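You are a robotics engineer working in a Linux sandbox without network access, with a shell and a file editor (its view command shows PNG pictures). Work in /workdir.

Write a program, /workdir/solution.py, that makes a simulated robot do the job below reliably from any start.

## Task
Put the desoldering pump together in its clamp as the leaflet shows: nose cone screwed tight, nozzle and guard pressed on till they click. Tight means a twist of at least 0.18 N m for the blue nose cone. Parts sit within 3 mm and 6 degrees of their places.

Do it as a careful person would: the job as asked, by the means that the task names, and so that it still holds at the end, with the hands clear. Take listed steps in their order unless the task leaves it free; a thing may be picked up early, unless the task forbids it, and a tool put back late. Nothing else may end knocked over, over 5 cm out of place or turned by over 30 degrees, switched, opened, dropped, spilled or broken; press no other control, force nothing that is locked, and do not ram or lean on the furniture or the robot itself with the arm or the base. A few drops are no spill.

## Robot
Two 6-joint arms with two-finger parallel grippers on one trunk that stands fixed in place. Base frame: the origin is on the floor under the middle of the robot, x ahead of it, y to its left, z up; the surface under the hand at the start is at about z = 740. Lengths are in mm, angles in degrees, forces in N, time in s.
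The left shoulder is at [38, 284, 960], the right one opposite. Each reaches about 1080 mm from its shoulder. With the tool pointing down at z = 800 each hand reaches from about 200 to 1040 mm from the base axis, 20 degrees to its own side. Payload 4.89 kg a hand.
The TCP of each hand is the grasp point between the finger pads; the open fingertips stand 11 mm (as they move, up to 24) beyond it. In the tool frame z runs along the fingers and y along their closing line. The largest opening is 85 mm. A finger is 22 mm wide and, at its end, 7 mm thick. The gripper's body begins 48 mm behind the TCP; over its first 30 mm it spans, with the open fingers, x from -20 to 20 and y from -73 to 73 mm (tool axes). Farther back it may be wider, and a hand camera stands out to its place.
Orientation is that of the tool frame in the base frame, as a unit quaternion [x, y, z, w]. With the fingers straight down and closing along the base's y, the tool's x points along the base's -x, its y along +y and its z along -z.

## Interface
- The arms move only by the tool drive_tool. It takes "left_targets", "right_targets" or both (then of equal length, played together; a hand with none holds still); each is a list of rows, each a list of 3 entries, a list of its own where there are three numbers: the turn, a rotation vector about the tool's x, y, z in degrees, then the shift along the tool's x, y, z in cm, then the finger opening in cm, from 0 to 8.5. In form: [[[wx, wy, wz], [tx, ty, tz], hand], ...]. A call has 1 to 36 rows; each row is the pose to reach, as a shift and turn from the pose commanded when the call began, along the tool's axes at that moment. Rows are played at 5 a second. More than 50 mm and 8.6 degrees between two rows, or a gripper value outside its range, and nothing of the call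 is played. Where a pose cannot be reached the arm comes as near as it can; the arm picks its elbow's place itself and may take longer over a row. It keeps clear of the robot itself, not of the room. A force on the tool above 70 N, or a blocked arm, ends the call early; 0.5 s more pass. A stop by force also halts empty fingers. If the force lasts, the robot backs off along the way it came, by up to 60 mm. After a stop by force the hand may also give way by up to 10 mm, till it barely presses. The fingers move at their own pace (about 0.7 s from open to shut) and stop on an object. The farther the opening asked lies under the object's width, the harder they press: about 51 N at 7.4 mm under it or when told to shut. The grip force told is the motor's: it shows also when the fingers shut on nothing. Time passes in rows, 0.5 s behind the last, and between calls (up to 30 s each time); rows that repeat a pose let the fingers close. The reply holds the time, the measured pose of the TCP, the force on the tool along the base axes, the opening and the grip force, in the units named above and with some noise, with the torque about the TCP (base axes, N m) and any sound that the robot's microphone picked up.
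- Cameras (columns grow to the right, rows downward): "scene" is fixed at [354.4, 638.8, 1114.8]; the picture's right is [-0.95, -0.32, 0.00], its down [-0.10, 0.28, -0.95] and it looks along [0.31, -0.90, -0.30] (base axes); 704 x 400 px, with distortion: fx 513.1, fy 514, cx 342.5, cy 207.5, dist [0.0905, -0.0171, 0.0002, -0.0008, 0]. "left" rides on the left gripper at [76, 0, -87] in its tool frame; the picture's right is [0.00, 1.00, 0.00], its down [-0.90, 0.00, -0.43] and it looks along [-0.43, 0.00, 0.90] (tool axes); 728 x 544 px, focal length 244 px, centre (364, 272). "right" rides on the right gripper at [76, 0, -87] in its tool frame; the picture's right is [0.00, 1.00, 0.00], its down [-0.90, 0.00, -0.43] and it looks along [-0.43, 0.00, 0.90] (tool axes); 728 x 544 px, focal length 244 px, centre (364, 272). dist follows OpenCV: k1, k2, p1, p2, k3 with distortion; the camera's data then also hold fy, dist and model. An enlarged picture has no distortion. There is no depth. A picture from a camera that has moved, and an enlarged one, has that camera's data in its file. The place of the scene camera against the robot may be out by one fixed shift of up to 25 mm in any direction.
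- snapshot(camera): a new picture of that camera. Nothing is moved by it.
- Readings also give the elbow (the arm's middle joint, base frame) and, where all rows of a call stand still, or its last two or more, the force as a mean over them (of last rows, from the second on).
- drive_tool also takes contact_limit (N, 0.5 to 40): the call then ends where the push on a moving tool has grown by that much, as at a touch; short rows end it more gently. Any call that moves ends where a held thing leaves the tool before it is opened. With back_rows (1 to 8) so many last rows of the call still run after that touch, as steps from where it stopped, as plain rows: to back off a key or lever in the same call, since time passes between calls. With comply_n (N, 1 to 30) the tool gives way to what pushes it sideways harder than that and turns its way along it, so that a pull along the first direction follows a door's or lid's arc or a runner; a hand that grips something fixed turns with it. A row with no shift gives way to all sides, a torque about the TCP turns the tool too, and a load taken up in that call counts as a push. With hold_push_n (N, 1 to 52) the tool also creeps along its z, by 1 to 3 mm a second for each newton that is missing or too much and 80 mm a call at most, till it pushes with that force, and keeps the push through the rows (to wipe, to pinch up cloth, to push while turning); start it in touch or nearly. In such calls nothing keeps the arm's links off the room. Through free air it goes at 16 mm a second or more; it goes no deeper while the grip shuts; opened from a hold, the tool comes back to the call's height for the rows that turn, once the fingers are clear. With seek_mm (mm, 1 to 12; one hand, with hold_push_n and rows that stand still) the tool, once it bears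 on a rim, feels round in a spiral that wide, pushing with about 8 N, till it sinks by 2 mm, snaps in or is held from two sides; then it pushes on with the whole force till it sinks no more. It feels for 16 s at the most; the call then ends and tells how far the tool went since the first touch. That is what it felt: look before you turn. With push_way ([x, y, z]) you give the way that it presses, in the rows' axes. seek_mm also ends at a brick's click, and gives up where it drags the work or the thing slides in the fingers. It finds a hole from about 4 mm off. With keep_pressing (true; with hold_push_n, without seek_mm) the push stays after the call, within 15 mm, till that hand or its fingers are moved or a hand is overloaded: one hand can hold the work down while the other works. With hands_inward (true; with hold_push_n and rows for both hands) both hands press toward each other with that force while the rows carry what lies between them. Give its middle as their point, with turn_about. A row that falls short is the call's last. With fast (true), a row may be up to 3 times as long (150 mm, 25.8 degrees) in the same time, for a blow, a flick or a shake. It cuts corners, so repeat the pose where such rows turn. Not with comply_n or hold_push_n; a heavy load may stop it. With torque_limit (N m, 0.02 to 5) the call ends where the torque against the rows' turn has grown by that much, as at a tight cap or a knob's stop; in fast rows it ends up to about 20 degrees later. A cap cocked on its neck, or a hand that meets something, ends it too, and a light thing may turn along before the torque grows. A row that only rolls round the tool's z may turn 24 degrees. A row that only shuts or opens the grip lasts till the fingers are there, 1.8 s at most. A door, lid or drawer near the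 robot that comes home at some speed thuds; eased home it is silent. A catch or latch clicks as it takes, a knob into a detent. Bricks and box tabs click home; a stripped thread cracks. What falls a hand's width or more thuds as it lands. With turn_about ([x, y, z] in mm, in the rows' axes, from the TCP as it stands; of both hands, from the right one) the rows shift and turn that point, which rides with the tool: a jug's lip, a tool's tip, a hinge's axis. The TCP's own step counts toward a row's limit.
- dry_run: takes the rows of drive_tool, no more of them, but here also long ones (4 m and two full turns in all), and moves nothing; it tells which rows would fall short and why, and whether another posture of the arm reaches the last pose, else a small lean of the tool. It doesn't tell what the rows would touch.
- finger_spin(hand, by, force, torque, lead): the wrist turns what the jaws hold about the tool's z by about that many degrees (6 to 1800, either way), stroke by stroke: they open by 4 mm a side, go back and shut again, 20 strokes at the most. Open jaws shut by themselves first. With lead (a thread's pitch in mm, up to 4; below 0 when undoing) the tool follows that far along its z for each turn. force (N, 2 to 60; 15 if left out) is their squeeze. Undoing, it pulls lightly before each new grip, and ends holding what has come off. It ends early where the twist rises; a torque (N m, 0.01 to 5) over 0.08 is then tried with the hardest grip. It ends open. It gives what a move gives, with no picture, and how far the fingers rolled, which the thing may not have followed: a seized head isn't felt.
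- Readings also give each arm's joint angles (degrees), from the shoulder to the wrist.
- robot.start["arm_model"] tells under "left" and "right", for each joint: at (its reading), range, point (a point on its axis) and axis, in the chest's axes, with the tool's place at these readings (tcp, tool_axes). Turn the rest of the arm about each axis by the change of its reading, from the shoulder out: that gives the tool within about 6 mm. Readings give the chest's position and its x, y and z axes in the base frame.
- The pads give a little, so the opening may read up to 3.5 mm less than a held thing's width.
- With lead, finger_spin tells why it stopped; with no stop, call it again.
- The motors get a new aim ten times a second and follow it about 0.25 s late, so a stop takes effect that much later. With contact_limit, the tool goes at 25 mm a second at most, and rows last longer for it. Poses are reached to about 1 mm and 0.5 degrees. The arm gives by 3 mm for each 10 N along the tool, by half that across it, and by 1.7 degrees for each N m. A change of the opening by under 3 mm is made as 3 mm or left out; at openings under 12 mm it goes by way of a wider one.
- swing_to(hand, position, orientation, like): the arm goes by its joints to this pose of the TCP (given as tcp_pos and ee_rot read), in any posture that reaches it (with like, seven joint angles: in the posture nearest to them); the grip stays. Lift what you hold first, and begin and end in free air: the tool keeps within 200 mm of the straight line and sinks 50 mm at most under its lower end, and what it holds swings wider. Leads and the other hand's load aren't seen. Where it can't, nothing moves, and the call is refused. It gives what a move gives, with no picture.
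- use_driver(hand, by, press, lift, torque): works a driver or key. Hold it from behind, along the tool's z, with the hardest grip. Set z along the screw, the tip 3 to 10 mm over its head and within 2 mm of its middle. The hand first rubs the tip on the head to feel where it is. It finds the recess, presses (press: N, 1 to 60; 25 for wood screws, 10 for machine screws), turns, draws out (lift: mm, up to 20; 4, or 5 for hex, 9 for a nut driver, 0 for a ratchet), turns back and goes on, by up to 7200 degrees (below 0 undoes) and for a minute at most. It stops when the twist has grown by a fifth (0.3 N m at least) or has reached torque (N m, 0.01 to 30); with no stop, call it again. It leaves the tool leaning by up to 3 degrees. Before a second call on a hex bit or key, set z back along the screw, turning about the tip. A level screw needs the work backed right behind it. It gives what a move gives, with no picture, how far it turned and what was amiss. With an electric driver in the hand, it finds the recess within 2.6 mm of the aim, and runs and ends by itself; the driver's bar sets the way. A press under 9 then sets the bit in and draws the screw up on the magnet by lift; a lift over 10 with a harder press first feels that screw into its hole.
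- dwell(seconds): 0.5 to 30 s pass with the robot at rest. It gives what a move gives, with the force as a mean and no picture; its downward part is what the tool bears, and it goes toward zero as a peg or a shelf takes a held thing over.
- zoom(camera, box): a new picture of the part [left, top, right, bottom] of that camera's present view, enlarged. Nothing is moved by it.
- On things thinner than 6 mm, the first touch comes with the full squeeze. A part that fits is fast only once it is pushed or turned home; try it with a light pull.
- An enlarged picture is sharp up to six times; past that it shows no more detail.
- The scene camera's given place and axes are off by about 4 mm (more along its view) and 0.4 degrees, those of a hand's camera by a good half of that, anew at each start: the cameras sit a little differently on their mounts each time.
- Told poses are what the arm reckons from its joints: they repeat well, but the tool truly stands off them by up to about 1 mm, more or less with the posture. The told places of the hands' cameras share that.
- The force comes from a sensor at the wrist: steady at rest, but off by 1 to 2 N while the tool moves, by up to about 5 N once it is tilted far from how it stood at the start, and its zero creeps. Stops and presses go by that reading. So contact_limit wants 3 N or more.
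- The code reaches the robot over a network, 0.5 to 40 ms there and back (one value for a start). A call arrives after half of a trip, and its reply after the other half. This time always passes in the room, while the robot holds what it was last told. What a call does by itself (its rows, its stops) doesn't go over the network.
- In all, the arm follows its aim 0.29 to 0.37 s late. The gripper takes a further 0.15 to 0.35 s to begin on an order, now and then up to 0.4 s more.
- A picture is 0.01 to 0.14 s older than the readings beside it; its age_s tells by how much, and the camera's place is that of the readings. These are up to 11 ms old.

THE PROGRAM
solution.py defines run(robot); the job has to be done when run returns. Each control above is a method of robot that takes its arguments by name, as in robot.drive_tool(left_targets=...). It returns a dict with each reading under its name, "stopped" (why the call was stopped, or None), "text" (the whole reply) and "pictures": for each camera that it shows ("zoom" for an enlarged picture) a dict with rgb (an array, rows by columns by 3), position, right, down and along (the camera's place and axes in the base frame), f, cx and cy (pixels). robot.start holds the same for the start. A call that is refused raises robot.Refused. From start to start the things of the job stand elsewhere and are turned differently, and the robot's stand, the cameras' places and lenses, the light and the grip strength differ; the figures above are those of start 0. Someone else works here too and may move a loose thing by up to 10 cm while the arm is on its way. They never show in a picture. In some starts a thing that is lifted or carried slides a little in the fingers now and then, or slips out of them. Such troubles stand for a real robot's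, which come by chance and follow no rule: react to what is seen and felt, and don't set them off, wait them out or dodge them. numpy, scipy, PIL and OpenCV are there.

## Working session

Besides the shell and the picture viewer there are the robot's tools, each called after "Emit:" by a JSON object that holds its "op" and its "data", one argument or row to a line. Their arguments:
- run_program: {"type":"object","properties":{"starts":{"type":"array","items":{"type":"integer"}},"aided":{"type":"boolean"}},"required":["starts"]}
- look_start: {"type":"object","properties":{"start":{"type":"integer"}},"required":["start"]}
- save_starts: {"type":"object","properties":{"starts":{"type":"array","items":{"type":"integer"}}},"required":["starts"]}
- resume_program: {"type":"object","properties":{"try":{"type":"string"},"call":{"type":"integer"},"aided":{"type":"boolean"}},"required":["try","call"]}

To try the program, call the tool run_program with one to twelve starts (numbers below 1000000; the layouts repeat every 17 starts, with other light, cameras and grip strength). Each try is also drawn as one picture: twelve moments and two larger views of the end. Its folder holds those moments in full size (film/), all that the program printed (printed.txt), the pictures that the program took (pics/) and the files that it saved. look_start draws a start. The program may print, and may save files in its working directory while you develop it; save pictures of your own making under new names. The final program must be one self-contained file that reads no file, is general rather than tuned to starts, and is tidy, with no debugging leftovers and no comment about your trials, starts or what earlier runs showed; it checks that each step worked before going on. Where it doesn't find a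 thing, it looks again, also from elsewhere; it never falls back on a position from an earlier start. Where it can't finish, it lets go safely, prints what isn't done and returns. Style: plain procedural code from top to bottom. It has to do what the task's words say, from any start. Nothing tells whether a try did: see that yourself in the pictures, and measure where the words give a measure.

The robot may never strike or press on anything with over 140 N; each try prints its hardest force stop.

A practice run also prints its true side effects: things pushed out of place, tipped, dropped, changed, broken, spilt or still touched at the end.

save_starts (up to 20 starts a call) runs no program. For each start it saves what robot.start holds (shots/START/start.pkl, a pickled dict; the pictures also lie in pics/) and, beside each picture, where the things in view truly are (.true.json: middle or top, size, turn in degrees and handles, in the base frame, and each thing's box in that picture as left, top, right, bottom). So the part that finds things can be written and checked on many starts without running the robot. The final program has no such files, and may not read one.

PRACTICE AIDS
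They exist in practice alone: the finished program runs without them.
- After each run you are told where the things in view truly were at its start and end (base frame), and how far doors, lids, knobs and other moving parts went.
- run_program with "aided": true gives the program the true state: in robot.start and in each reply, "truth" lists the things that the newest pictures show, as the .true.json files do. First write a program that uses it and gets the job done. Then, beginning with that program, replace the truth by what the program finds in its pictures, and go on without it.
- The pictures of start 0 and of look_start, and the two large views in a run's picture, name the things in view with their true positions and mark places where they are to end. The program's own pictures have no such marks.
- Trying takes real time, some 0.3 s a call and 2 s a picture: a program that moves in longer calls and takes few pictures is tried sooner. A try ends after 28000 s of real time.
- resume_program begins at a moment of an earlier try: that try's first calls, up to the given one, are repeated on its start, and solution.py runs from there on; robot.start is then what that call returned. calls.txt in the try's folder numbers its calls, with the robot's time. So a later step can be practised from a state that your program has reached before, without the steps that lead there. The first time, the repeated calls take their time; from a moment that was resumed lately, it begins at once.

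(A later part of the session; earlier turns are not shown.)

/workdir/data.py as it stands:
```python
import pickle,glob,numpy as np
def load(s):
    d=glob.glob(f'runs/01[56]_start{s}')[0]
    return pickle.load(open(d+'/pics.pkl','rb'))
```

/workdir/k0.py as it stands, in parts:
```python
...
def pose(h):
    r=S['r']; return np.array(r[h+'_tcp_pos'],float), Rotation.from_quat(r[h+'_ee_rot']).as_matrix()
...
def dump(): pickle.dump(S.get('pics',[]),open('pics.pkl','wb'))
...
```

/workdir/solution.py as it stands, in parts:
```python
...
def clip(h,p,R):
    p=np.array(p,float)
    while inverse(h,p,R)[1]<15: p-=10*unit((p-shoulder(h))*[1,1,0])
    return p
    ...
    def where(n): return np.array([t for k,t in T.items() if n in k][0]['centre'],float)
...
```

View /workdir/v/a.png

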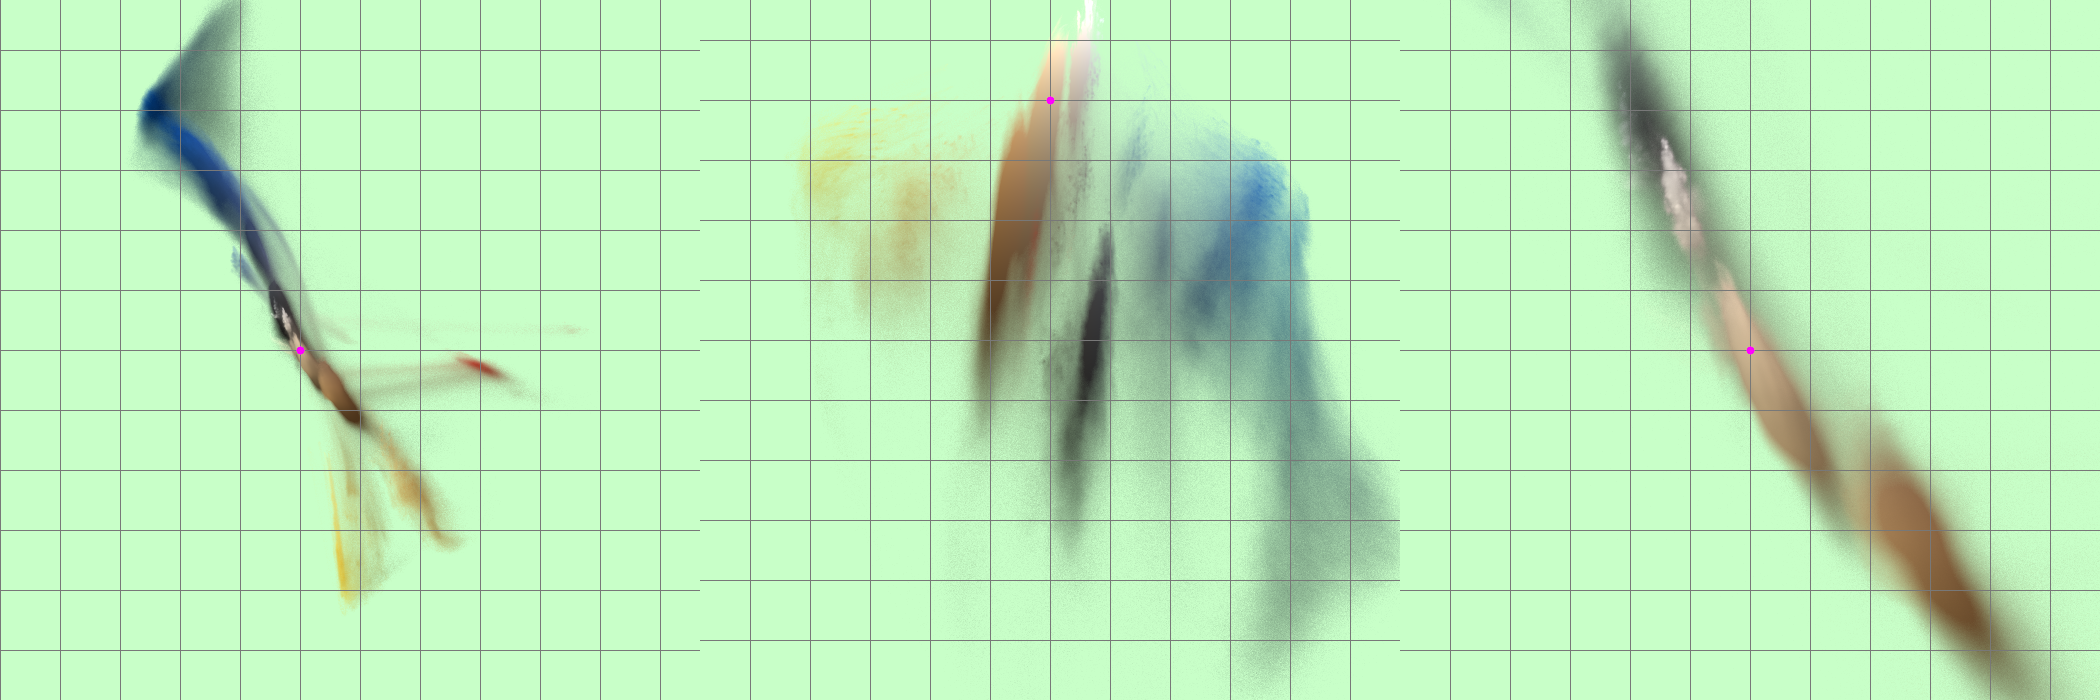

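```bash
mkdir -p /workdir/src && cd /workdir/src && cat > a_head.py <<'E'
"""Put the desoldering pump together in its clamp.

The hand cameras are first calibrated on the barrel. Then each part in the leaflet's order is
found by its colour and outline, picked up, measured in the fingers above the barrel from both
hand cameras, set on, pressed or screwed home, and looked at again before the next one is fetched.

Lengths are in mm and angles in degrees. All parts are turned shapes, so a "thing" is a tuple
(name, centre of its lower end, direction of its axis). A hand's pose is (position, rotation matrix).
"""
import itertools

import cv2
import numpy as np
from scipy.spatial.transform import Rotation

UP = np.array([0.0, 0.0, 1.0])
DOWN_TOOL = np.diag([-1.0, 1.0, -1.0])
SIDE = {"left": 1, "right": -1}
OTHER = {"left": "right", "right": "left"}

# The arms: shoulder place, link lengths and the ranges of the six moving joints.
SHOULDER = np.array([60.0, 420.0, 960.0])
UPPER_ARM, FOREARM, ARM_OFFSET, WRIST, TOOL = 425.0, 392.0, 134.0, 100.0, 242.0
JOINT_LOW = np.array([-160, -85, 5, -55, 20, -170])
JOINT_HIGH = np.array([160, 100, 155, 260, 160, 170])
WIDE_OPEN = 85.0
PAD_HALF_WIDTH = 11.0

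# Half sections (radius, height), anticlockwise. The barrel's heights count from its rim.
PROFILES = {
    "barrel": [(0, -135), (15, -135), (15, -17), (17.95, -17), (17.95, -12), (14.2, -12), (14.2, 0),
               (12.95, 0), (12.95, -107), (0, -107)],
    "spring": [(0, 0), (10.4, 0), (10.4, 93), (0, 93)],
    "piston": [(0, 0), (6, 0), (8.7, 4), (8.7, 18), (12.1, 18), (12.1, 30), (5, 30), (5, 45), (4, 46), (0, 46)],
    "seal": [(6.2, 0), (12, 0), (12, 9), (6.2, 9), (5.25, 8), (5.25, 1)],
    "gasket": [(15, 0), (18.4, 0), (18.4, 4), (15, 4)],
    "nose cone": [(14.6, 0), (18.4, 0), (18.4, 24.6), (8, 44), (3.9, 44), (3.2, 43), (3.2, 30), (14.6, 20)],
    "nozzle": [(0, 0), (2.4, 0), (3.15, 0.8), (3.15, 8), (6.2, 8), (6.2, 17.7), (1.8, 30), (0, 30)],
    "guard": [(6.9, 0), (8.95, 0), (8.95, 25.5), (7.45, 27), (0, 27), (0, 24), (6.4, 24), (6.4, 0.6)],
    "wide socket": [(9.8, 0), (18.25, 0), (18.25, 20), (9.8, 20)],
    "small socket": [(4, 0), (12.5, 0), (12.5, 12), (4, 12)],
    "peg": [(0, 0), (9, 0), (9, 20), (0, 20)],
    "post": [(0, 0), (8, 0), (8, 8), (0, 8)],
    "ribs": [(0, 0), (17.5, 0), (17.5, 8), (0, 8)],
}
COLOURS = {"barrel": "blue", "spring": "wire", "piston": "orange", "seal": "black", "gasket": "red",
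           "nose cone": "blue", "nozzle": "white", "guard": "yellow",
           "wide socket": "board", "small socket": "board"}

# In the leaflet's order.
#   seat: height of the part's lower end over the barrel's rim once it is home
#   base: the piece that it is centred on
#   zone: the stretch of it that the pads hold; floors: how far down it the pads may come
#   squeeze: how far under its width the fingers are told to close
PARTS = {
    "spring": {"seat": -106.5, "base": "barrel", "zone": (70, 93), "floors": (80,), "width": 21.5, "squeeze": 3},
    "piston": {"seat": -31.0, "base": "barrel", "zone": (30, 45), "floors": (32.5,), "width": 10.0, "squeeze": 5},
    "seal": {"seat": -2.0, "base": "piston", "zone": (0, 9), "floors": (0.8, -2, 3), "width": 24.0, "squeeze": 2},
    "gasket": {"seat": -12.0, "base": "barrel", "zone": (0, 4), "floors": (-2, 0.6), "width": 36.8, "squeeze": 3},
    "nose cone": {"seat": -8.0, "base": "barrel", "zone": (0, 24), "floors": (8, 13), "width": 36.8, "squeeze": 4},
    "nozzle": {"seat": 28.0, "base": "nose cone", "zone": (8, 17.7), "floors": (9.5, 12), "width": 12.4, "squeeze": 12},
    "guard": {"seat": 36.5, "base": "nose cone", "zone": (0, 25), "floors": (7, 3, 13), "width": 17.9, "squeeze": 5},
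}
BARREL_HEIGHT = 147.0
THREAD_PITCH = 2.0
TIGHTENING_TORQUE = 0.30

# The two boards that the parts come on: size, and their holders in the board's own axes.
BOARD_SIZE, BOARD_HEIGHT = (150, 130), 10.0
HOLDERS = ([("wide socket", 35, 30), ("peg", -35, 30), ("post", -35, -32), ("ribs", 35, -32)],
           [("small socket", -35, -32)])
CLAMP_SIZE, CLAMP_HEIGHT = (116, 96), 12.0

# Maps of the table have cells of 1 mm, rows along x and columns along y.
MAP_CORNER, MAP_SIZE = np.array([300.0, -700.0]), (900, 1400)


# ---------------------------------------------------------------- geometry

def unit(vector):
    vector = np.asarray(vector, float)
    return vector / (np.linalg.norm(vector, axis=-1, keepdims=True) + 1e-12)


def ramp(value, zero, one):
    return np.clip((value - zero) / (one - zero), 0, 1)


def turn(axis, degrees):
    return Rotation.from_rotvec(unit(axis) * np.radians(degrees)).as_matrix()


def level(degrees):
    return np.array([np.cos(np.radians(degrees)), np.sin(np.radians(degrees)), 0.0])


def angle(first, second):
    return np.degrees(np.arccos(np.clip(unit(first) @ unit(second), -1, 1)))


def frame(axis):
    x = unit(np.cross(axis, [0.3, 0.9, 0.1] if abs(axis[1]) < 0.8 else [1, 0, 0.1]))
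    return np.column_stack([x, np.cross(axis, x), axis])


def pointing(yaw, pitch=0):
    """The tool straight down, then pitched forward and turned to the left."""
    return turn(UP, yaw) @ turn([0, 1, 0], -pitch) @ DOWN_TOOL


def make_shape(profile):
    """A turned shape: its profile, the profile's normals, a raster of it and points on its skin."""
    profile = np.array(profile, float)
    low, high, radius = profile[:, 1].min(), profile[:, 1].max(), profile[:, 0].max()
    raster = np.zeros((int((high - low) * 10) + 21, int(radius * 10) + 12), np.uint8)
    cv2.fillPoly(raster, [np.round((profile - [0, low - 1]) * 10).astype(np.int32)], 1)
    steps = np.roll(profile, -1, 0) - profile
    section = np.vstack([start + np.linspace(0, 1, int(np.linalg.norm(step) / 0.7) + 2)[:, None] * step
                         for start, step in zip(profile, steps)])
    rings = [section[:, :1] * level(a) + section[:, 1:] * UP for a in np.arange(0, 360, 40 / radius)]
    return {"profile": profile, "normals": unit(steps[:, ::-1] * [1, -1]), "raster": raster,
            "skin": np.vstack(rings), "low": low, "high": high, "radius": radius}


SHAPES = {name: make_shape(profile) for name, profile in PROFILES.items()}


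def inside(shape, points):
    raster = shape["raster"]
    column = np.minimum(np.hypot(points[..., 0], points[..., 1]) * 10 + 0.5, raster.shape[1] - 1)
    row = np.clip((points[..., 2] - shape["low"] + 1) * 10 + 0.5, 0, raster.shape[0] - 1)
    return raster[row.astype(int), column.astype(int)] > 0


def middle(thing):
    name, at, axis = thing
    return at + axis * (SHAPES[name]["high"] / 2)


def centred(name, centre, axis):
    return name, centre - axis * (SHAPES[name]["high"] / 2), axis


def skin(thing):
    name, at, axis = thing
    return at + SHAPES[name]["skin"] @ frame(axis).T


def into_tool(pose, thing):
    return thing[0], pose[1].T @ (thing[1] - pose[0]), pose[1].T @ thing[2]


def from_tool(pose, thing):
    return thing[0], pose[0] + pose[1] @ thing[1], pose[1] @ thing[2]


# ---------------------------------------------------------------- the arm and the hand

def shoulder(hand):
    return SHOULDER * [1, SIDE[hand], 1]


def solve_arm(hand, pose):
    """Joint angles for a tool pose (elbow up), the reach left over, and the wrist's three housings."""
    position, rotation = pose
    side, z = SIDE[hand], rotation[:, 2]
    wrist = position - TOOL * z - shoulder(hand)
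    heading = np.arctan2(wrist[1], wrist[0]) + side * np.arcsin(min(1, ARM_OFFSET / np.hypot(*wrist[:2])))
    out = level(np.degrees(heading))
    across = np.cross(UP, out)
    offset = unit(np.cross(z, across))
    inner = wrist - WRIST * offset
    span = np.hypot(inner @ out, inner[2])
    elbow = np.arccos(np.clip((span ** 2 - UPPER_ARM ** 2 - FOREARM ** 2) / (2 * UPPER_ARM * FOREARM), -1, 1))
    lift = np.arctan2(inner @ out, inner[2]) - np.arctan2(FOREARM * np.sin(elbow), UPPER_ARM + FOREARM * np.cos(elbow))
    bend = lift + elbow + np.arctan2(offset[2], offset @ out)
    swivel = np.arccos(np.clip(-side * z @ across, -1, 1))
    roll = np.arctan2(side * np.cross(offset, rotation[:, 0]) @ z, -offset @ rotation[:, 0])
    housings = shoulder(hand) + np.array([wrist, inner, inner + side * ARM_OFFSET * across])
    return np.degrees([-side * heading, lift, elbow, bend, swivel, roll]), UPPER_ARM + FOREARM - span, housings


def tool_rotation(hand, joints):
    side = SIDE[hand]
    out = level(-side * joints[0])
    rise, swivel = np.radians([joints[3] - joints[1] - joints[2], joints[4]])
    z = (out * np.sin(rise) - UP * np.cos(rise)) * np.sin(swivel) - side * np.cross(UP, out) * np.cos(swivel)
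    x = turn(-side * z, joints[5]) @ -(out * np.cos(rise) + UP * np.sin(rise))
    return np.column_stack([x, np.cross(z, x), z])


def reachable(hand, pose, spare=8):
    joints, reach, _ = solve_arm(hand, pose)
    return reach > spare and (joints > JOINT_LOW).all() and (joints < JOINT_HIGH).all()


def drawn_in(hand, position, rotation):
    """The pose, drawn toward the shoulder as far as it takes to be within reach."""
    position = np.array(position, float)
    while solve_arm(hand, (position, rotation))[1] < 12:
        position -= 5 * unit((position - shoulder(hand)) * [1, 1, 0])
    return position, rotation


def tip_depth(opening):
    """How far the fingertips stand beyond the TCP."""
    return np.sqrt(57.15 ** 2 - (opening / 2 - 6.2) ** 2) - 33.15


def hand_boxes(opening):
    """The hand as boxes (low corner, high corner) in tool axes: fingers first, then body and camera."""
    gap, tip = opening / 2, tip_depth(opening)
    finger = [((-11, gap, tip - 37), (11, gap + 7.5, tip)),
              ((-9, gap, tip - 37), (9, gap + 14, tip - 11)),
              ((-20, gap, -78), (20, min(gap + 42, 73), tip - 35))]
    mirrored = [((x0, -y1, z0), (x1, -y0, z1)) for (x0, y0, z0), (x1, y1, z1) in finger]
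    body = [((-20, -45, -78), (20, 45, -48)), ((-42, -45, -190), (42, 45, -78)), ((40, -24, -125), (100, 24, -68))]
    return np.array(finger[:2] + mirrored[:2] + finger[2:] + mirrored[2:] + body, float)


def box_points(boxes, spacing):
    points = []
    for low, high in boxes:
        axes = [np.linspace(a, b, int((b - a) / spacing) + 2) for a, b in zip(low, high)]
        grid = np.stack(np.meshgrid(*axes), -1).reshape(-1, 3)
        points.append(grid[((grid == low) | (grid == high)).any(1)])
    return np.vstack(points)

E
cat > b_vision.py <<'E'

# ---------------------------------------------------------------- reading pictures

def make_view(picture, white, fix, hands):
    """A picture with its corrected camera, its colours against the table's, and the hands' poses."""
    left, _, right = np.linalg.svd([picture["right"], picture["down"], picture["along"]])
    rgb = cv2.GaussianBlur(picture["rgb"].astype(np.float32), (0, 0), 1.1) / white.astype(np.float32)
    total = rgb.sum(2) + 0.06
    view = {"at": np.array(picture["position"], float), "axes": left @ right, "f": picture["f"],
            "centre": np.array([picture["cx"], picture["cy"]]) - 0.5, "hands": hands,
            "tones": np.sqrt(rgb + 0.025) * 210, "light": np.log(total / 3), "tints": {},
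            "red": (rgb[..., 0] - rgb[..., 1]) / total, "blue": (rgb[..., 2] - rgb[..., 1]) / total}
    move_camera(view, fix)
    return view


def move_camera(view, change):
    """Shift and turn a view's camera, both in the camera's own axes."""
    view["at"] = view["at"] + change[:3] @ view["axes"]
    view["axes"] = Rotation.from_rotvec(change[3:], degrees=True).as_matrix() @ view["axes"]


def project(view, points):
    local = (points - view["at"]) @ view["axes"].T
    return view["centre"] + view["f"] * local[..., :2] / np.maximum(local[..., 2:], 1.0)


def ray(view, pixel):
    return unit(np.append((pixel - view["centre"]) / view["f"], 1) @ view["axes"])


def pixels_per_mm(view, point):
    return view["f"] / max(1.0, (point - view["at"]) @ view["axes"][2])


def in_picture(view, pixels):
    return ((pixels > 3) & (pixels < np.array(view["light"].shape[::-1]) - 4)).all(-1)


def sample(image, pixels):
    pixels = pixels.astype(np.float32)
    return cv2.remap(image, pixels[..., 0], pixels[..., 1], cv2.INTER_LINEAR, borderMode=cv2.BORDER_REPLICATE)


def disc(diameter):
    return cv2.getStructuringElement(cv2.MORPH_ELLIPSE, (int(diameter) | 1,) * 2)


def coils(view, scale):
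    """Where thin grey lines lie close together, as the turns of the spring do."""
    light, kernel = view["light"], disc(max(4.0, 2.4 * scale))
    thin = cv2.morphologyEx(light, cv2.MORPH_CLOSE, kernel) - cv2.morphologyEx(light, cv2.MORPH_OPEN, kernel)
    warmth = view["red"] - view["blue"]
    grey = cv2.dilate(ramp(warmth, 0.1, 0.03) * ramp(view["blue"], 0.2, 0.12), disc(1.2 * scale))
    wire = ramp(thin, 0.07, 0.2) * grey
    filled = cv2.morphologyEx(wire, cv2.MORPH_CLOSE, disc(6.5 * scale))
    return cv2.GaussianBlur(cv2.morphologyEx(filled, cv2.MORPH_OPEN, disc(8 * scale)), (0, 0), 0.5 * scale)


def tint(view, colour, near=None):
    """How well each pixel has a colour, from 0 to 1. The spring's "wire" needs a point to judge sizes by."""
    if colour not in view["tints"]:
        red, blue, light = view["red"], view["blue"], view["light"]
        warmth = red - blue
        rules = {
            "blue": lambda: ramp(blue, 0.17, 0.25),
            "cloth": lambda: ramp(blue, 0.11, 0.15),
            "orange": lambda: ramp(warmth, 0.2, 0.3) * ramp(red + 0.4 * blue, 0.01, 0.04) * ramp(blue, -0.08, -0.13),
            "yellow": lambda: ramp(blue, -0.13, -0.2) * ramp(red + 0.4 * blue, 0.04, 0.01),
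            "red": lambda: ramp(red + 0.8 * blue, 0.07, 0.15),
            "white": lambda: ramp(warmth, 0.0, -0.05) * ramp(blue, 0.14, 0.1) * ramp(light, -1.2, -0.7),
            "black": lambda: ramp(warmth, 0.04, -0.02) * ramp(blue, 0.18, 0.13) * ramp(light, -0.5, -0.9),
            "board": lambda: ramp(warmth, 0.05, 0.09) * ramp(warmth, 0.27, 0.21),
            "wood": lambda: ramp(warmth, -0.055, -0.035) * ramp(warmth, 0.27, 0.21),
            "wire": lambda: coils(view, pixels_per_mm(view, near)),
        }
        view["tints"][colour] = rules[colour]().astype(np.float32)
    return view["tints"][colour]


def tones(view, thing):
    """The picture in which a thing's edges are sought."""
    if thing[0] == "spring":
        return np.dstack([tint(view, "wire", middle(thing)) * 100] * 3)
    return view["tones"]


def hidden(view, points, blockers):
    """Which points lie behind a hand or behind one of the blocking things."""
    covered = np.zeros(len(points), bool)
    for position, rotation, opening in view["hands"]:
        eye = (view["at"] - position) @ rotation
        sight = (points - view["at"]) @ rotation + 1e-9
        for low, high in hand_boxes(opening)[:-1]:
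            first, second = (low - eye) / sight, (high - eye) / sight
            enter, leave = np.minimum(first, second).max(1), np.maximum(first, second).min(1)
            covered |= (enter < leave) & (leave > 0) & (enter < 0.997)
    for name, at, axis in blockers:
        local, eye = (points - at) @ frame(axis), (view["at"] - at) @ frame(axis)
        steps = np.geomspace(1.0, 130, 45)[:, None, None]
        covered |= inside(SHAPES[name], local + steps * unit(eye - local)).any(0)
    return covered


def shape_edges(shape, eye, spacing):
    """Rims and flanks of a shape that face the eye: rows of point, tangent, normal and is-a-silhouette."""
    profile, normals = shape["profile"], shape["normals"]
    rows = []
    for i, (radius, height) in enumerate(profile):
        if radius > 0:
            around = np.linspace(0, 2 * np.pi, max(12, int(2 * np.pi * radius / spacing)), endpoint=False)
            ring = np.column_stack([np.cos(around), np.sin(around), 0 * around])
            points = radius * ring + height * UP
            below, above = [ring * normal[0] + UP * normal[1] for normal in (normals[i - 1], normals[i])]
            sees_below, sees_above = [((eye - points) * normal).sum(1) > 0 for normal in (below, above)]
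            bend = normals[i - 1][0] * normals[i][1] - normals[i - 1][1] * normals[i][0]
            brink = sees_below ^ sees_above
            keep = (brink & (bend > 0)) | (sees_below & sees_above & (abs(bend) > 0.6))
            rows.append(np.column_stack([points, ring[:, [1, 0, 2]] * [-1, 1, 0], unit(below + above), brink])[keep])
        (next_radius, next_height), (outward, upward) = profile[(i + 1) % len(profile)], normals[i]
        count = int(np.hypot(next_radius - radius, next_height - height) / spacing)
        if outward > 0.05 and count:
            grazing = (radius - upward * (eye[2] - height) / outward) / max(np.hypot(*eye[:2]), 1e-6)
            for sign in (-1, 1) if abs(grazing) < 1 else ():
                ring = level(np.degrees(np.arctan2(eye[1], eye[0]) + sign * np.arccos(grazing)))
                start, end = radius * ring + height * UP, next_radius * ring + next_height * UP
                points = start + (np.arange(count)[:, None] + 0.5) / count * (end - start)
                rest = np.r_[unit(end - start), ring * outward + UP * upward, 1]
                rows.append(np.column_stack([points, np.tile(rest, (count, 1))]))
    return np.vstack(rows)


def outline(view, thing, blockers, spacing=1.0):
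    """A thing's visible edges: points, their pixels, outward directions in the picture, and which are outermost."""
    name, at, axis = thing
    shape, axes = SHAPES[name], frame(axis)
    eye = (view["at"] - at) @ axes
    rows = shape_edges(shape, eye, spacing)
    if name == "barrel":  # Its ribs and its thread have no clean edge, the flange and the rim do.
        rows = rows[(rows[:, 2] > -0.1) | (abs(rows[:, 2] + 14.5) < 2.6)]
    start = rows[:, :3] + 0.25 * rows[:, 6:9]
    sight = np.geomspace(0.5, 70, 36)[:, None, None] * unit(eye - start)
    outermost = (rows[:, 9] > 0) & ~inside(shape, start - sight).any(0)
    points = at + rows[:, :3] @ axes.T
    pixels = project(view, points)
    seen = ~inside(shape, start + sight).any(0) & ~hidden(view, points, blockers) & in_picture(view, pixels)
    if name == "spring":
        seen &= outermost
    outward = unit(project(view, points + 0.1 * rows[:, 3:6] @ axes.T) - pixels)[:, ::-1] * [1, -1]
    facing = ((project(view, points + 0.1 * rows[:, 6:9] @ axes.T) - pixels) * outward).sum(1)
    outward *= np.where(facing < 0, -1, 1)[:, None]
    return points[seen], pixels[seen], outward[seen], outermost[seen]


def slide(view, thing, blockers, reach):
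    """Slide a thing's silhouette over the picture: the best score and the pixel of the thing's middle there."""
    _, pixels, outward, outermost = outline(view, thing, blockers, 1.5)
    centre, scale = project(view, middle(thing)), pixels_per_mm(view, middle(thing))
    if outermost.sum() < 8:
        return 0.0, centre
    steps = np.linspace(-reach, reach, 2 * int(reach / 1.1) + 1) * scale
    shifts = np.stack(np.meshgrid(steps, steps), -1).reshape(-1, 1, 2)
    image = np.dstack([tones(view, thing), tint(view, COLOURS[thing[0]], middle(thing))])
    within, without = [sample(image, shifts + (pixels + side * scale * outward)[outermost]) for side in (-1, 1)]
    contrast = np.minimum(abs(within - without)[..., :3].max(2) / 25, 1)
    scores = (0.35 * within[..., 3] + 0.35 * contrast * within[..., 3] + 0.3 * contrast - 0.35 * without[..., 3]).mean(1)
    scores -= 0.03 * np.linalg.norm(shifts[:, 0], axis=1) / (reach * scale)
    return scores.max(), centre + shifts[scores.argmax(), 0]


def match(view, thing, blockers, reach):
    """Seek the picture's edges across a thing's outline.

    Gives the points, how far out each edge lies (mm), its weight, how a shift of the point would change
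    that distance, and how well the pixels just inside have the thing's colour.
    """
    points, pixels, outward, outermost = outline(view, thing, blockers)
    if reach >= 0.5:
        points, pixels, outward = points[outermost], pixels[outermost], outward[outermost]
    if not len(points):
        return points, np.zeros(0), np.zeros(0), points, np.zeros(0)
    scale = pixels_per_mm(view, middle(thing))
    steps = np.arange(-max(3, int(2 * reach * scale)) - 1, max(3, int(2 * reach * scale)) + 2)
    lines = pixels[:, None] + steps[:, None] * outward[:, None]
    image, along = tones(view, thing), (outward[:, ::-1] * [1, -1])[:, None]
    profile = sum(sample(image, lines + k * along) for k in (-2, 0, 2)) / 3
    slope, steps = np.linalg.norm(profile[:, 2:] - profile[:, :-2], axis=2), steps[1:-1]
    colour = sample(tint(view, COLOURS[thing[0]], middle(thing)), lines[:, 1:-1] - 0.6 * scale * outward[:, None])
    peaks = (slope[:, 1:-1] >= slope[:, 2:]) & (slope[:, 1:-1] > slope[:, :-2])
    merit = (np.sqrt(slope) * (0.4 + colour) * np.exp(-0.5 * (steps / max(reach * scale, 1.5)) ** 2))[:, 1:-1] * peaks
    rows, best = np.arange(len(points)), merit.argmax(1) + 1
    before, peak, after = slope[rows, best - 1], slope[rows, best], slope[rows, best + 1]
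    offset = steps[best] + np.clip(0.5 * (before - after) / np.minimum(before - 2 * peak + after, -1e-6), -1, 1)
    weight = ramp(peak, 3, 12) * (merit.max(1) > 0) * (0.3 + 0.7 * colour[rows, best])
    depthward = -(outward * (pixels - view["centre"])).sum(1) / view["f"]
    return points, offset / scale, weight, np.column_stack([outward, depthward]) @ view["axes"], colour[rows, best]


def refine(views, thing, blockers, reaches, shift, tilt=0, camera=(0,) * 6):
    """Fit a thing to the edges in the views, and move their cameras if these are given play.

    shift, tilt and camera tell how far each may be out. Gives the thing and the cameras' change.
    """
    play = np.r_[np.broadcast_to(shift, 3), [tilt] * 3, camera] + 1e-4
    total = np.zeros(12)
    for reach in reaches:
        slopes, offsets, weights = [], [], []
        for view in views:
            points, offset, weight, gradient, _ = match(view, thing, blockers, reach)
            local = gradient @ view["axes"].T
            slopes.append(np.hstack([gradient, np.radians(np.cross(points - middle(thing), gradient)), -local,
                                     np.radians(np.cross((points - view["at"]) @ view["axes"].T, local))]))
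            offsets.append(offset)
            weights.append(weight)
        slopes, offsets, weights = np.vstack(slopes), np.concatenate(offsets), np.concatenate(weights)
        step, spread = np.zeros(12), reach
        for _ in range(5):
            weighted = slopes.T * weights / (1 + ((slopes @ step - offsets) / spread) ** 2)
            step = np.linalg.solve(weighted @ slopes + np.diag(play ** -2), weighted @ offsets - total / play ** 2)
            spread = reach / 2.5
        total += step
        thing = centred(thing[0], middle(thing) + step[:3], Rotation.from_rotvec(step[3:6], degrees=True).apply(thing[2]))
        for view in views:
            move_camera(view, step[6:])
    return thing, total[6:]


def support(views, thing, blockers):
    """The share of a thing's silhouette that the views bear out by an edge and by colour."""
    tolerance = 1.0 if thing[0] == "spring" else 0.45
    votes = [np.zeros(10)]
    for view in views:
        _, offset, weight, _, colour = match(view, thing, blockers, 1.5 * tolerance)
        votes.append((abs(offset) < tolerance) * ramp(weight, 0, 0.15) * (0.4 + 0.6 * colour))
    return np.concatenate(votes).mean()


def best_fit(views, guesses, blockers, reach, tilt):
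    """Try the guesses, each moved by up to reach, and fit the most likely ones. Gives a thing and its support."""
    tries = []
    for guess in guesses:
        scores, pixels = zip(*[slide(view, guess, blockers, reach) for view in views])
        across = [np.eye(3) - np.outer(ray(view, pixel), ray(view, pixel)) for view, pixel in zip(views, pixels)]
        pull = 0.002 * np.eye(3)
        centre = np.linalg.solve(sum(across) + pull,
                                 sum(a @ view["at"] for a, view in zip(across, views)) + pull @ middle(guess))
        tries.append((sum(scores), centred(guess[0], centre, guess[2])))
    tries.sort(key=lambda entry: -entry[0])
    reaches = (2, 1.5, 1.5, 1, 1, 0.8) if guesses[0][0] == "spring" else (2, 1.5, 1, 0.7, 0.5, 0.4, 0.3)
    fits = [refine(views, thing, blockers, reaches, 5, tilt)[0] for _, thing in tries[:4]]
    return max(((thing, support(views, thing, blockers)) for thing in fits), key=lambda entry: entry[1])


def fit_camera(views, rim):
    """One camera's error and the barrel's rim, from pictures of the barrel taken in many poses of the hand."""
    barrel = ("barrel", rim, UP)
    slopes, offsets = [], []
    for view in views:
        local = view["axes"] @ (rim - view["at"])
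        miss = (slide(view, barrel, (), 18)[1] - project(view, rim)) / pixels_per_mm(view, rim)
        for direction, offset in zip(np.column_stack([np.eye(2), -local[:2] / local[2]]), miss):
            slopes.append(np.r_[direction @ view["axes"], -direction])
            offsets.append(offset)
    slopes = np.array(slopes)
    rough = np.linalg.solve(slopes.T @ slopes + np.diag([0.01, 0.01, 1, 0.02, 0.02, 0.02]), slopes.T @ offsets)
    fix = np.r_[rough[3:], 0, 0, 0]
    for view in views:
        move_camera(view, fix)
    barrel, change = refine(views, ("barrel", rim + rough[:3], UP), (), (2, 2, 1.5, 1, 0.7, 0.5, 0.4, 0.3),
                            (5, 5, 0.3), camera=(3, 3, 3, 0.12, 0.12, 0.12))
    return fix + change, barrel[1]

E
cd /workdir && cat > tv.py <<'E'
import numpy as np,sys,time,pickle
from data import load
exec(open('src/a_head.py').read()+open('src/b_vision.py').read())
np.set_printoptions(precision=2,suppress=True,linewidth=170)
def whites(P):
    G={}
    for p in P:
        if p['tag']=='tile':
            f=p['rgb'].reshape(-1,3).astype(float); g=f.sum(1)
            G[p['hand']]=np.median(f[(f[:,0]>f[:,2])&(g>np.percentile(g,50))],0)
    return G
def mk(p,G,fix):
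    v=make_view(p,G[p['hand']],fix,[(p['tcp'],p['R'],p['opening'])]); v['rgb']=p['rgb']; return v
def tr(P,n): return [t for t in P[0]['truth'] if n in t['name']][0]
def draw(view,things,blockers=()):
    im=view['rgb'][:,:,::-1].copy()
    for t in things:
        _,px,_,o=outline(view,t,blockers)
        for q,k in zip(px,o): cv2.circle(im,(int(round(q[0])),int(round(q[1]))),1,(0,255,0) if k else (255,0,255),-1)
    return im
E
cat > t1.py <<'E'
from tv import *
from multiprocessing import Pool
def one(s):
    P=load(s); G=whites(P); out={}; txt=''
    B=np.array([*tr(P,'barrel')['centre'][:2],887.])
    for h in SIDE:
        vs=[mk(p,G,np.zeros(6)) for p in P if p['tag']=='cal' and p['hand']==h]
        t=time.time(); fix,rim=fit_camera(vs,B+[3,-4,0]); out[h]=(fix,rim)
        w=[mk(p,G,fix) for p in P if p['tag']=='watch' and p['hand']==h]
        _,ch=refine(w,('barrel',rim,UP),(),(2,1,.5,.3),0,camera=(3,3,0,0,0,0))
        txt+='%d %s %s %s sup %.2f..%.2f watch %s %.2f %.1fs\n'%(s,h[0],fix,rim-B,min(support([v],('barrel',rim,UP),()) for v in vs),max(support([v],('barrel',rim,UP),()) for v in vs),ch[:2],support(w,('barrel',rim,UP),()),time.time()-t)
    return out,txt
if __name__=='__main__':
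    cv2.setNumThreads(1)
    R=Pool(4).map(one,range(34,51))
    print(''.join(t for _,t in R)); pickle.dump({s:o for s,(o,_) in zip(range(34,51),R)},open('fix.pkl','wb'))
E
nproc; OMP_NUM_THREADS=1 python t1.py
```

```text
2
34 l [-0.79 -0.49  2.14 -0.04 -0.12  0.04] [-0.27  0.26  0.23] sup 0.71..0.88 watch [0.08 0.08] 0.78 1.0s
34 r [-1.42  1.59  2.7   0.06  0.    0.03] [-0.07 -0.09 -0.29] sup 0.74..0.86 watch [0.29 0.61] 0.75 1.0s
35 l [-0.99  2.03 -2.52  0.03 -0.08  0.13] [-0.6  -0.57  0.6 ] sup 0.44..0.87 watch [0.33 0.86] 0.81 1.1s
35 r [ 1.31  2.02  2.07 -0.07 -0.09 -0.04] [ 0.28 -0.78 -0.25] sup 0.36..0.86 watch [0.01 0.37] 0.75 1.0s
36 l [-0.85 -0.63 -4.35  0.05 -0.02  0.04] [-0.5  -0.45 -0.03] sup 0.71..0.86 watch [ 0.27 -0.03] 0.80 1.2s
36 r [ 2.75 -0.22 -2.9  -0.04 -0.05  0.04] [-0.63  0.06 -0.37] sup 0.75..0.87 watch [-0.2  -0.14] 0.76 1.1s
37 l [ 0.52  1.44 -0.42 -0.09  0.01 -0.01] [ 0.68 -0.41  0.39] sup 0.71..0.83 watch [-0.04 -0.02] 0.81 1.0s
37 r [ 0.84  1.74 -2.04 -0.2  -0.05  0.02] [ 0.61 -0.21  0.03] sup 0.58..0.87 watch [-0.15 -0.28] 0.75 1.0s
38 l [-3.85  0.46 -1.62 -0.14 -0.16 -0.01] [ 0.62 -0.25  0.22] sup 0.69..0.87 watch [-0.58 -0.25] 0.80 1.2s
38 r [ 0.07  1.39 -4.04 -0.05 -0.03  0.09] [ 0.55 -0.42  0.09] sup 0.60..0.86 watch [-0.2  -0.27] 0.74 1.3s
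39 l [-0.31 -0.59  2.68 -0.13 -0.08  0.03] [ 0.23 -0.33  0.71] sup 0.69..0.89 watch [0.03 0.12] 0.81 1.2s
39 r [ 1.43  1.68 -5.91 -0.18 -0.06  0.07] [-0.16  0.18  0.28] sup 0.75..0.90 watch [-0.25 -0.05] 0.76 1.3s
40 l [ 1.22 -1.68 -0.19 -0.21 -0.08 -0.06] [-0.39  0.68  0.06] sup 0.76..0.91 watch [ 0.21 -0.76] 0.84 1.1s
40 r [ 1.32  0.23 -4.02 -0.02  0.06 -0.02] [-0.58  0.42  0.27] sup 0.79..0.90 watch [0.24 0.41] 0.74 1.1s
41 l [0.17 2.54 3.69 0.1  0.12 0.04] [-0.7   0.35 -0.27] sup 0.76..0.88 watch [0.72 0.2 ] 0.81 1.2s
41 r [-1.09  3.76  0.73 -0.12 -0.04  0.05] [-0.51  0.1  -0.06] sup 0.67..0.87 watch [-0.2   0.13] 0.73 1.2s
42 l [ 0.48 -0.32  3.08 -0.    0.01  0.11] [-0.62  0.12  0.35] sup 0.74..0.88 watch [-0.01  0.31] 0.81 1.1s
42 r [-0.47  0.47 -4.91  0.11 -0.08  0.05] [-0.43 -0.73 -0.24] sup 0.68..0.88 watch [-0.35 -0.14] 0.74 1.1s
43 l [-0.99  1.3   4.32 -0.03 -0.14 -0.02] [-0.34 -0.2  -0.54] sup 0.69..0.90 watch [ 0.11 -0.32] 0.82 1.0s
43 r [ 4.13  0.07  3.03  0.09 -0.12 -0.06] [-0.56 -0.22 -0.15] sup 0.74..0.88 watch [-0.12  0.13] 0.74 1.2s
44 l [-0.69 -0.73 -1.66  0.07  0.08  0.01] [-0.08 -0.46 -0.34] sup 0.73..0.86 watch [0.17 0.04] 0.80 1.1s
44 r [ 0.79 -0.38 -4.95  0.04  0.12  0.05] [ 0.32 -0.73  0.22] sup 0.74..0.86 watch [-0.24  0.44] 0.73 1.1s
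45 l [-0.71  0.97 -1.41 -0.18 -0.06 -0.05] [-0.19 -0.06 -0.16] sup 0.77..0.85 watch [ 0.39 -0.49] 0.84 1.0s
45 r [ 2.31  2.17  5.28 -0.   -0.05 -0.12] [0.34 0.11 0.33] sup 0.80..0.90 watch [ 0.14 -0.21] 0.82 1.2s
46 l [ 1.23 -0.61  0.37  0.01 -0.1   0.05] [-0.06  0.37 -0.14] sup 0.73..0.85 watch [-0.03 -0.11] 0.79 1.2s
46 r [ 2.23  0.85 -1.59  0.05 -0.01  0.09] [-0.04 -0.2  -0.24] sup 0.65..0.90 watch [-0.35 -0.02] 0.75 1.2s
47 l [-0.4   2.13 -3.26 -0.2  -0.04  0.01] [ 0.02 -1.18 -0.16] sup 0.73..0.81 watch [0.25 0.49] 0.81 1.1s
47 r [-0.3   0.18 -0.3  -0.09 -0.14 -0.01] [ 0.5  -0.64 -0.19] sup 0.76..0.88 watch [-0.2   0.38] 0.77 0.8s
48 l [ 0.79 -0.15  1.89 -0.05  0.1  -0.22] [ 0.19  0.32 -1.07] sup 0.73..0.89 watch [ 0.28 -0.03] 0.82 1.1s
48 r [ 1.2   1.9   0.84  0.01 -0.04 -0.04] [0.01 0.16 0.24] sup 0.75..0.89 watch [-0.23  0.57] 0.78 1.2s
49 l [-1.22 -0.97  1.37  0.02 -0.   -0.09] [ 0.25 -0.42  0.32] sup 0.71..0.86 watch [-0.22 -0.43] 0.82 1.2s
49 r [ 1.98  0.54  1.42 -0.1  -0.01 -0.04] [-0.02 -0.44  0.07] sup 0.77..0.90 watch [-0.26 -0.01] 0.73 0.5s
50 l [ 0.48  0.45  2.47 -0.18 -0.15 -0.01] [ 0.9  -0.33  0.52] sup 0.77..0.89 watch [ 0.13 -1.02] 0.79 0.6s
50 r [ 1.27  1.71 -3.57 -0.03 -0.11  0.1 ] [0.89 0.2  0.33] sup 0.65..0.89 watch [0.07 0.26] 0.70 0.5s
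```

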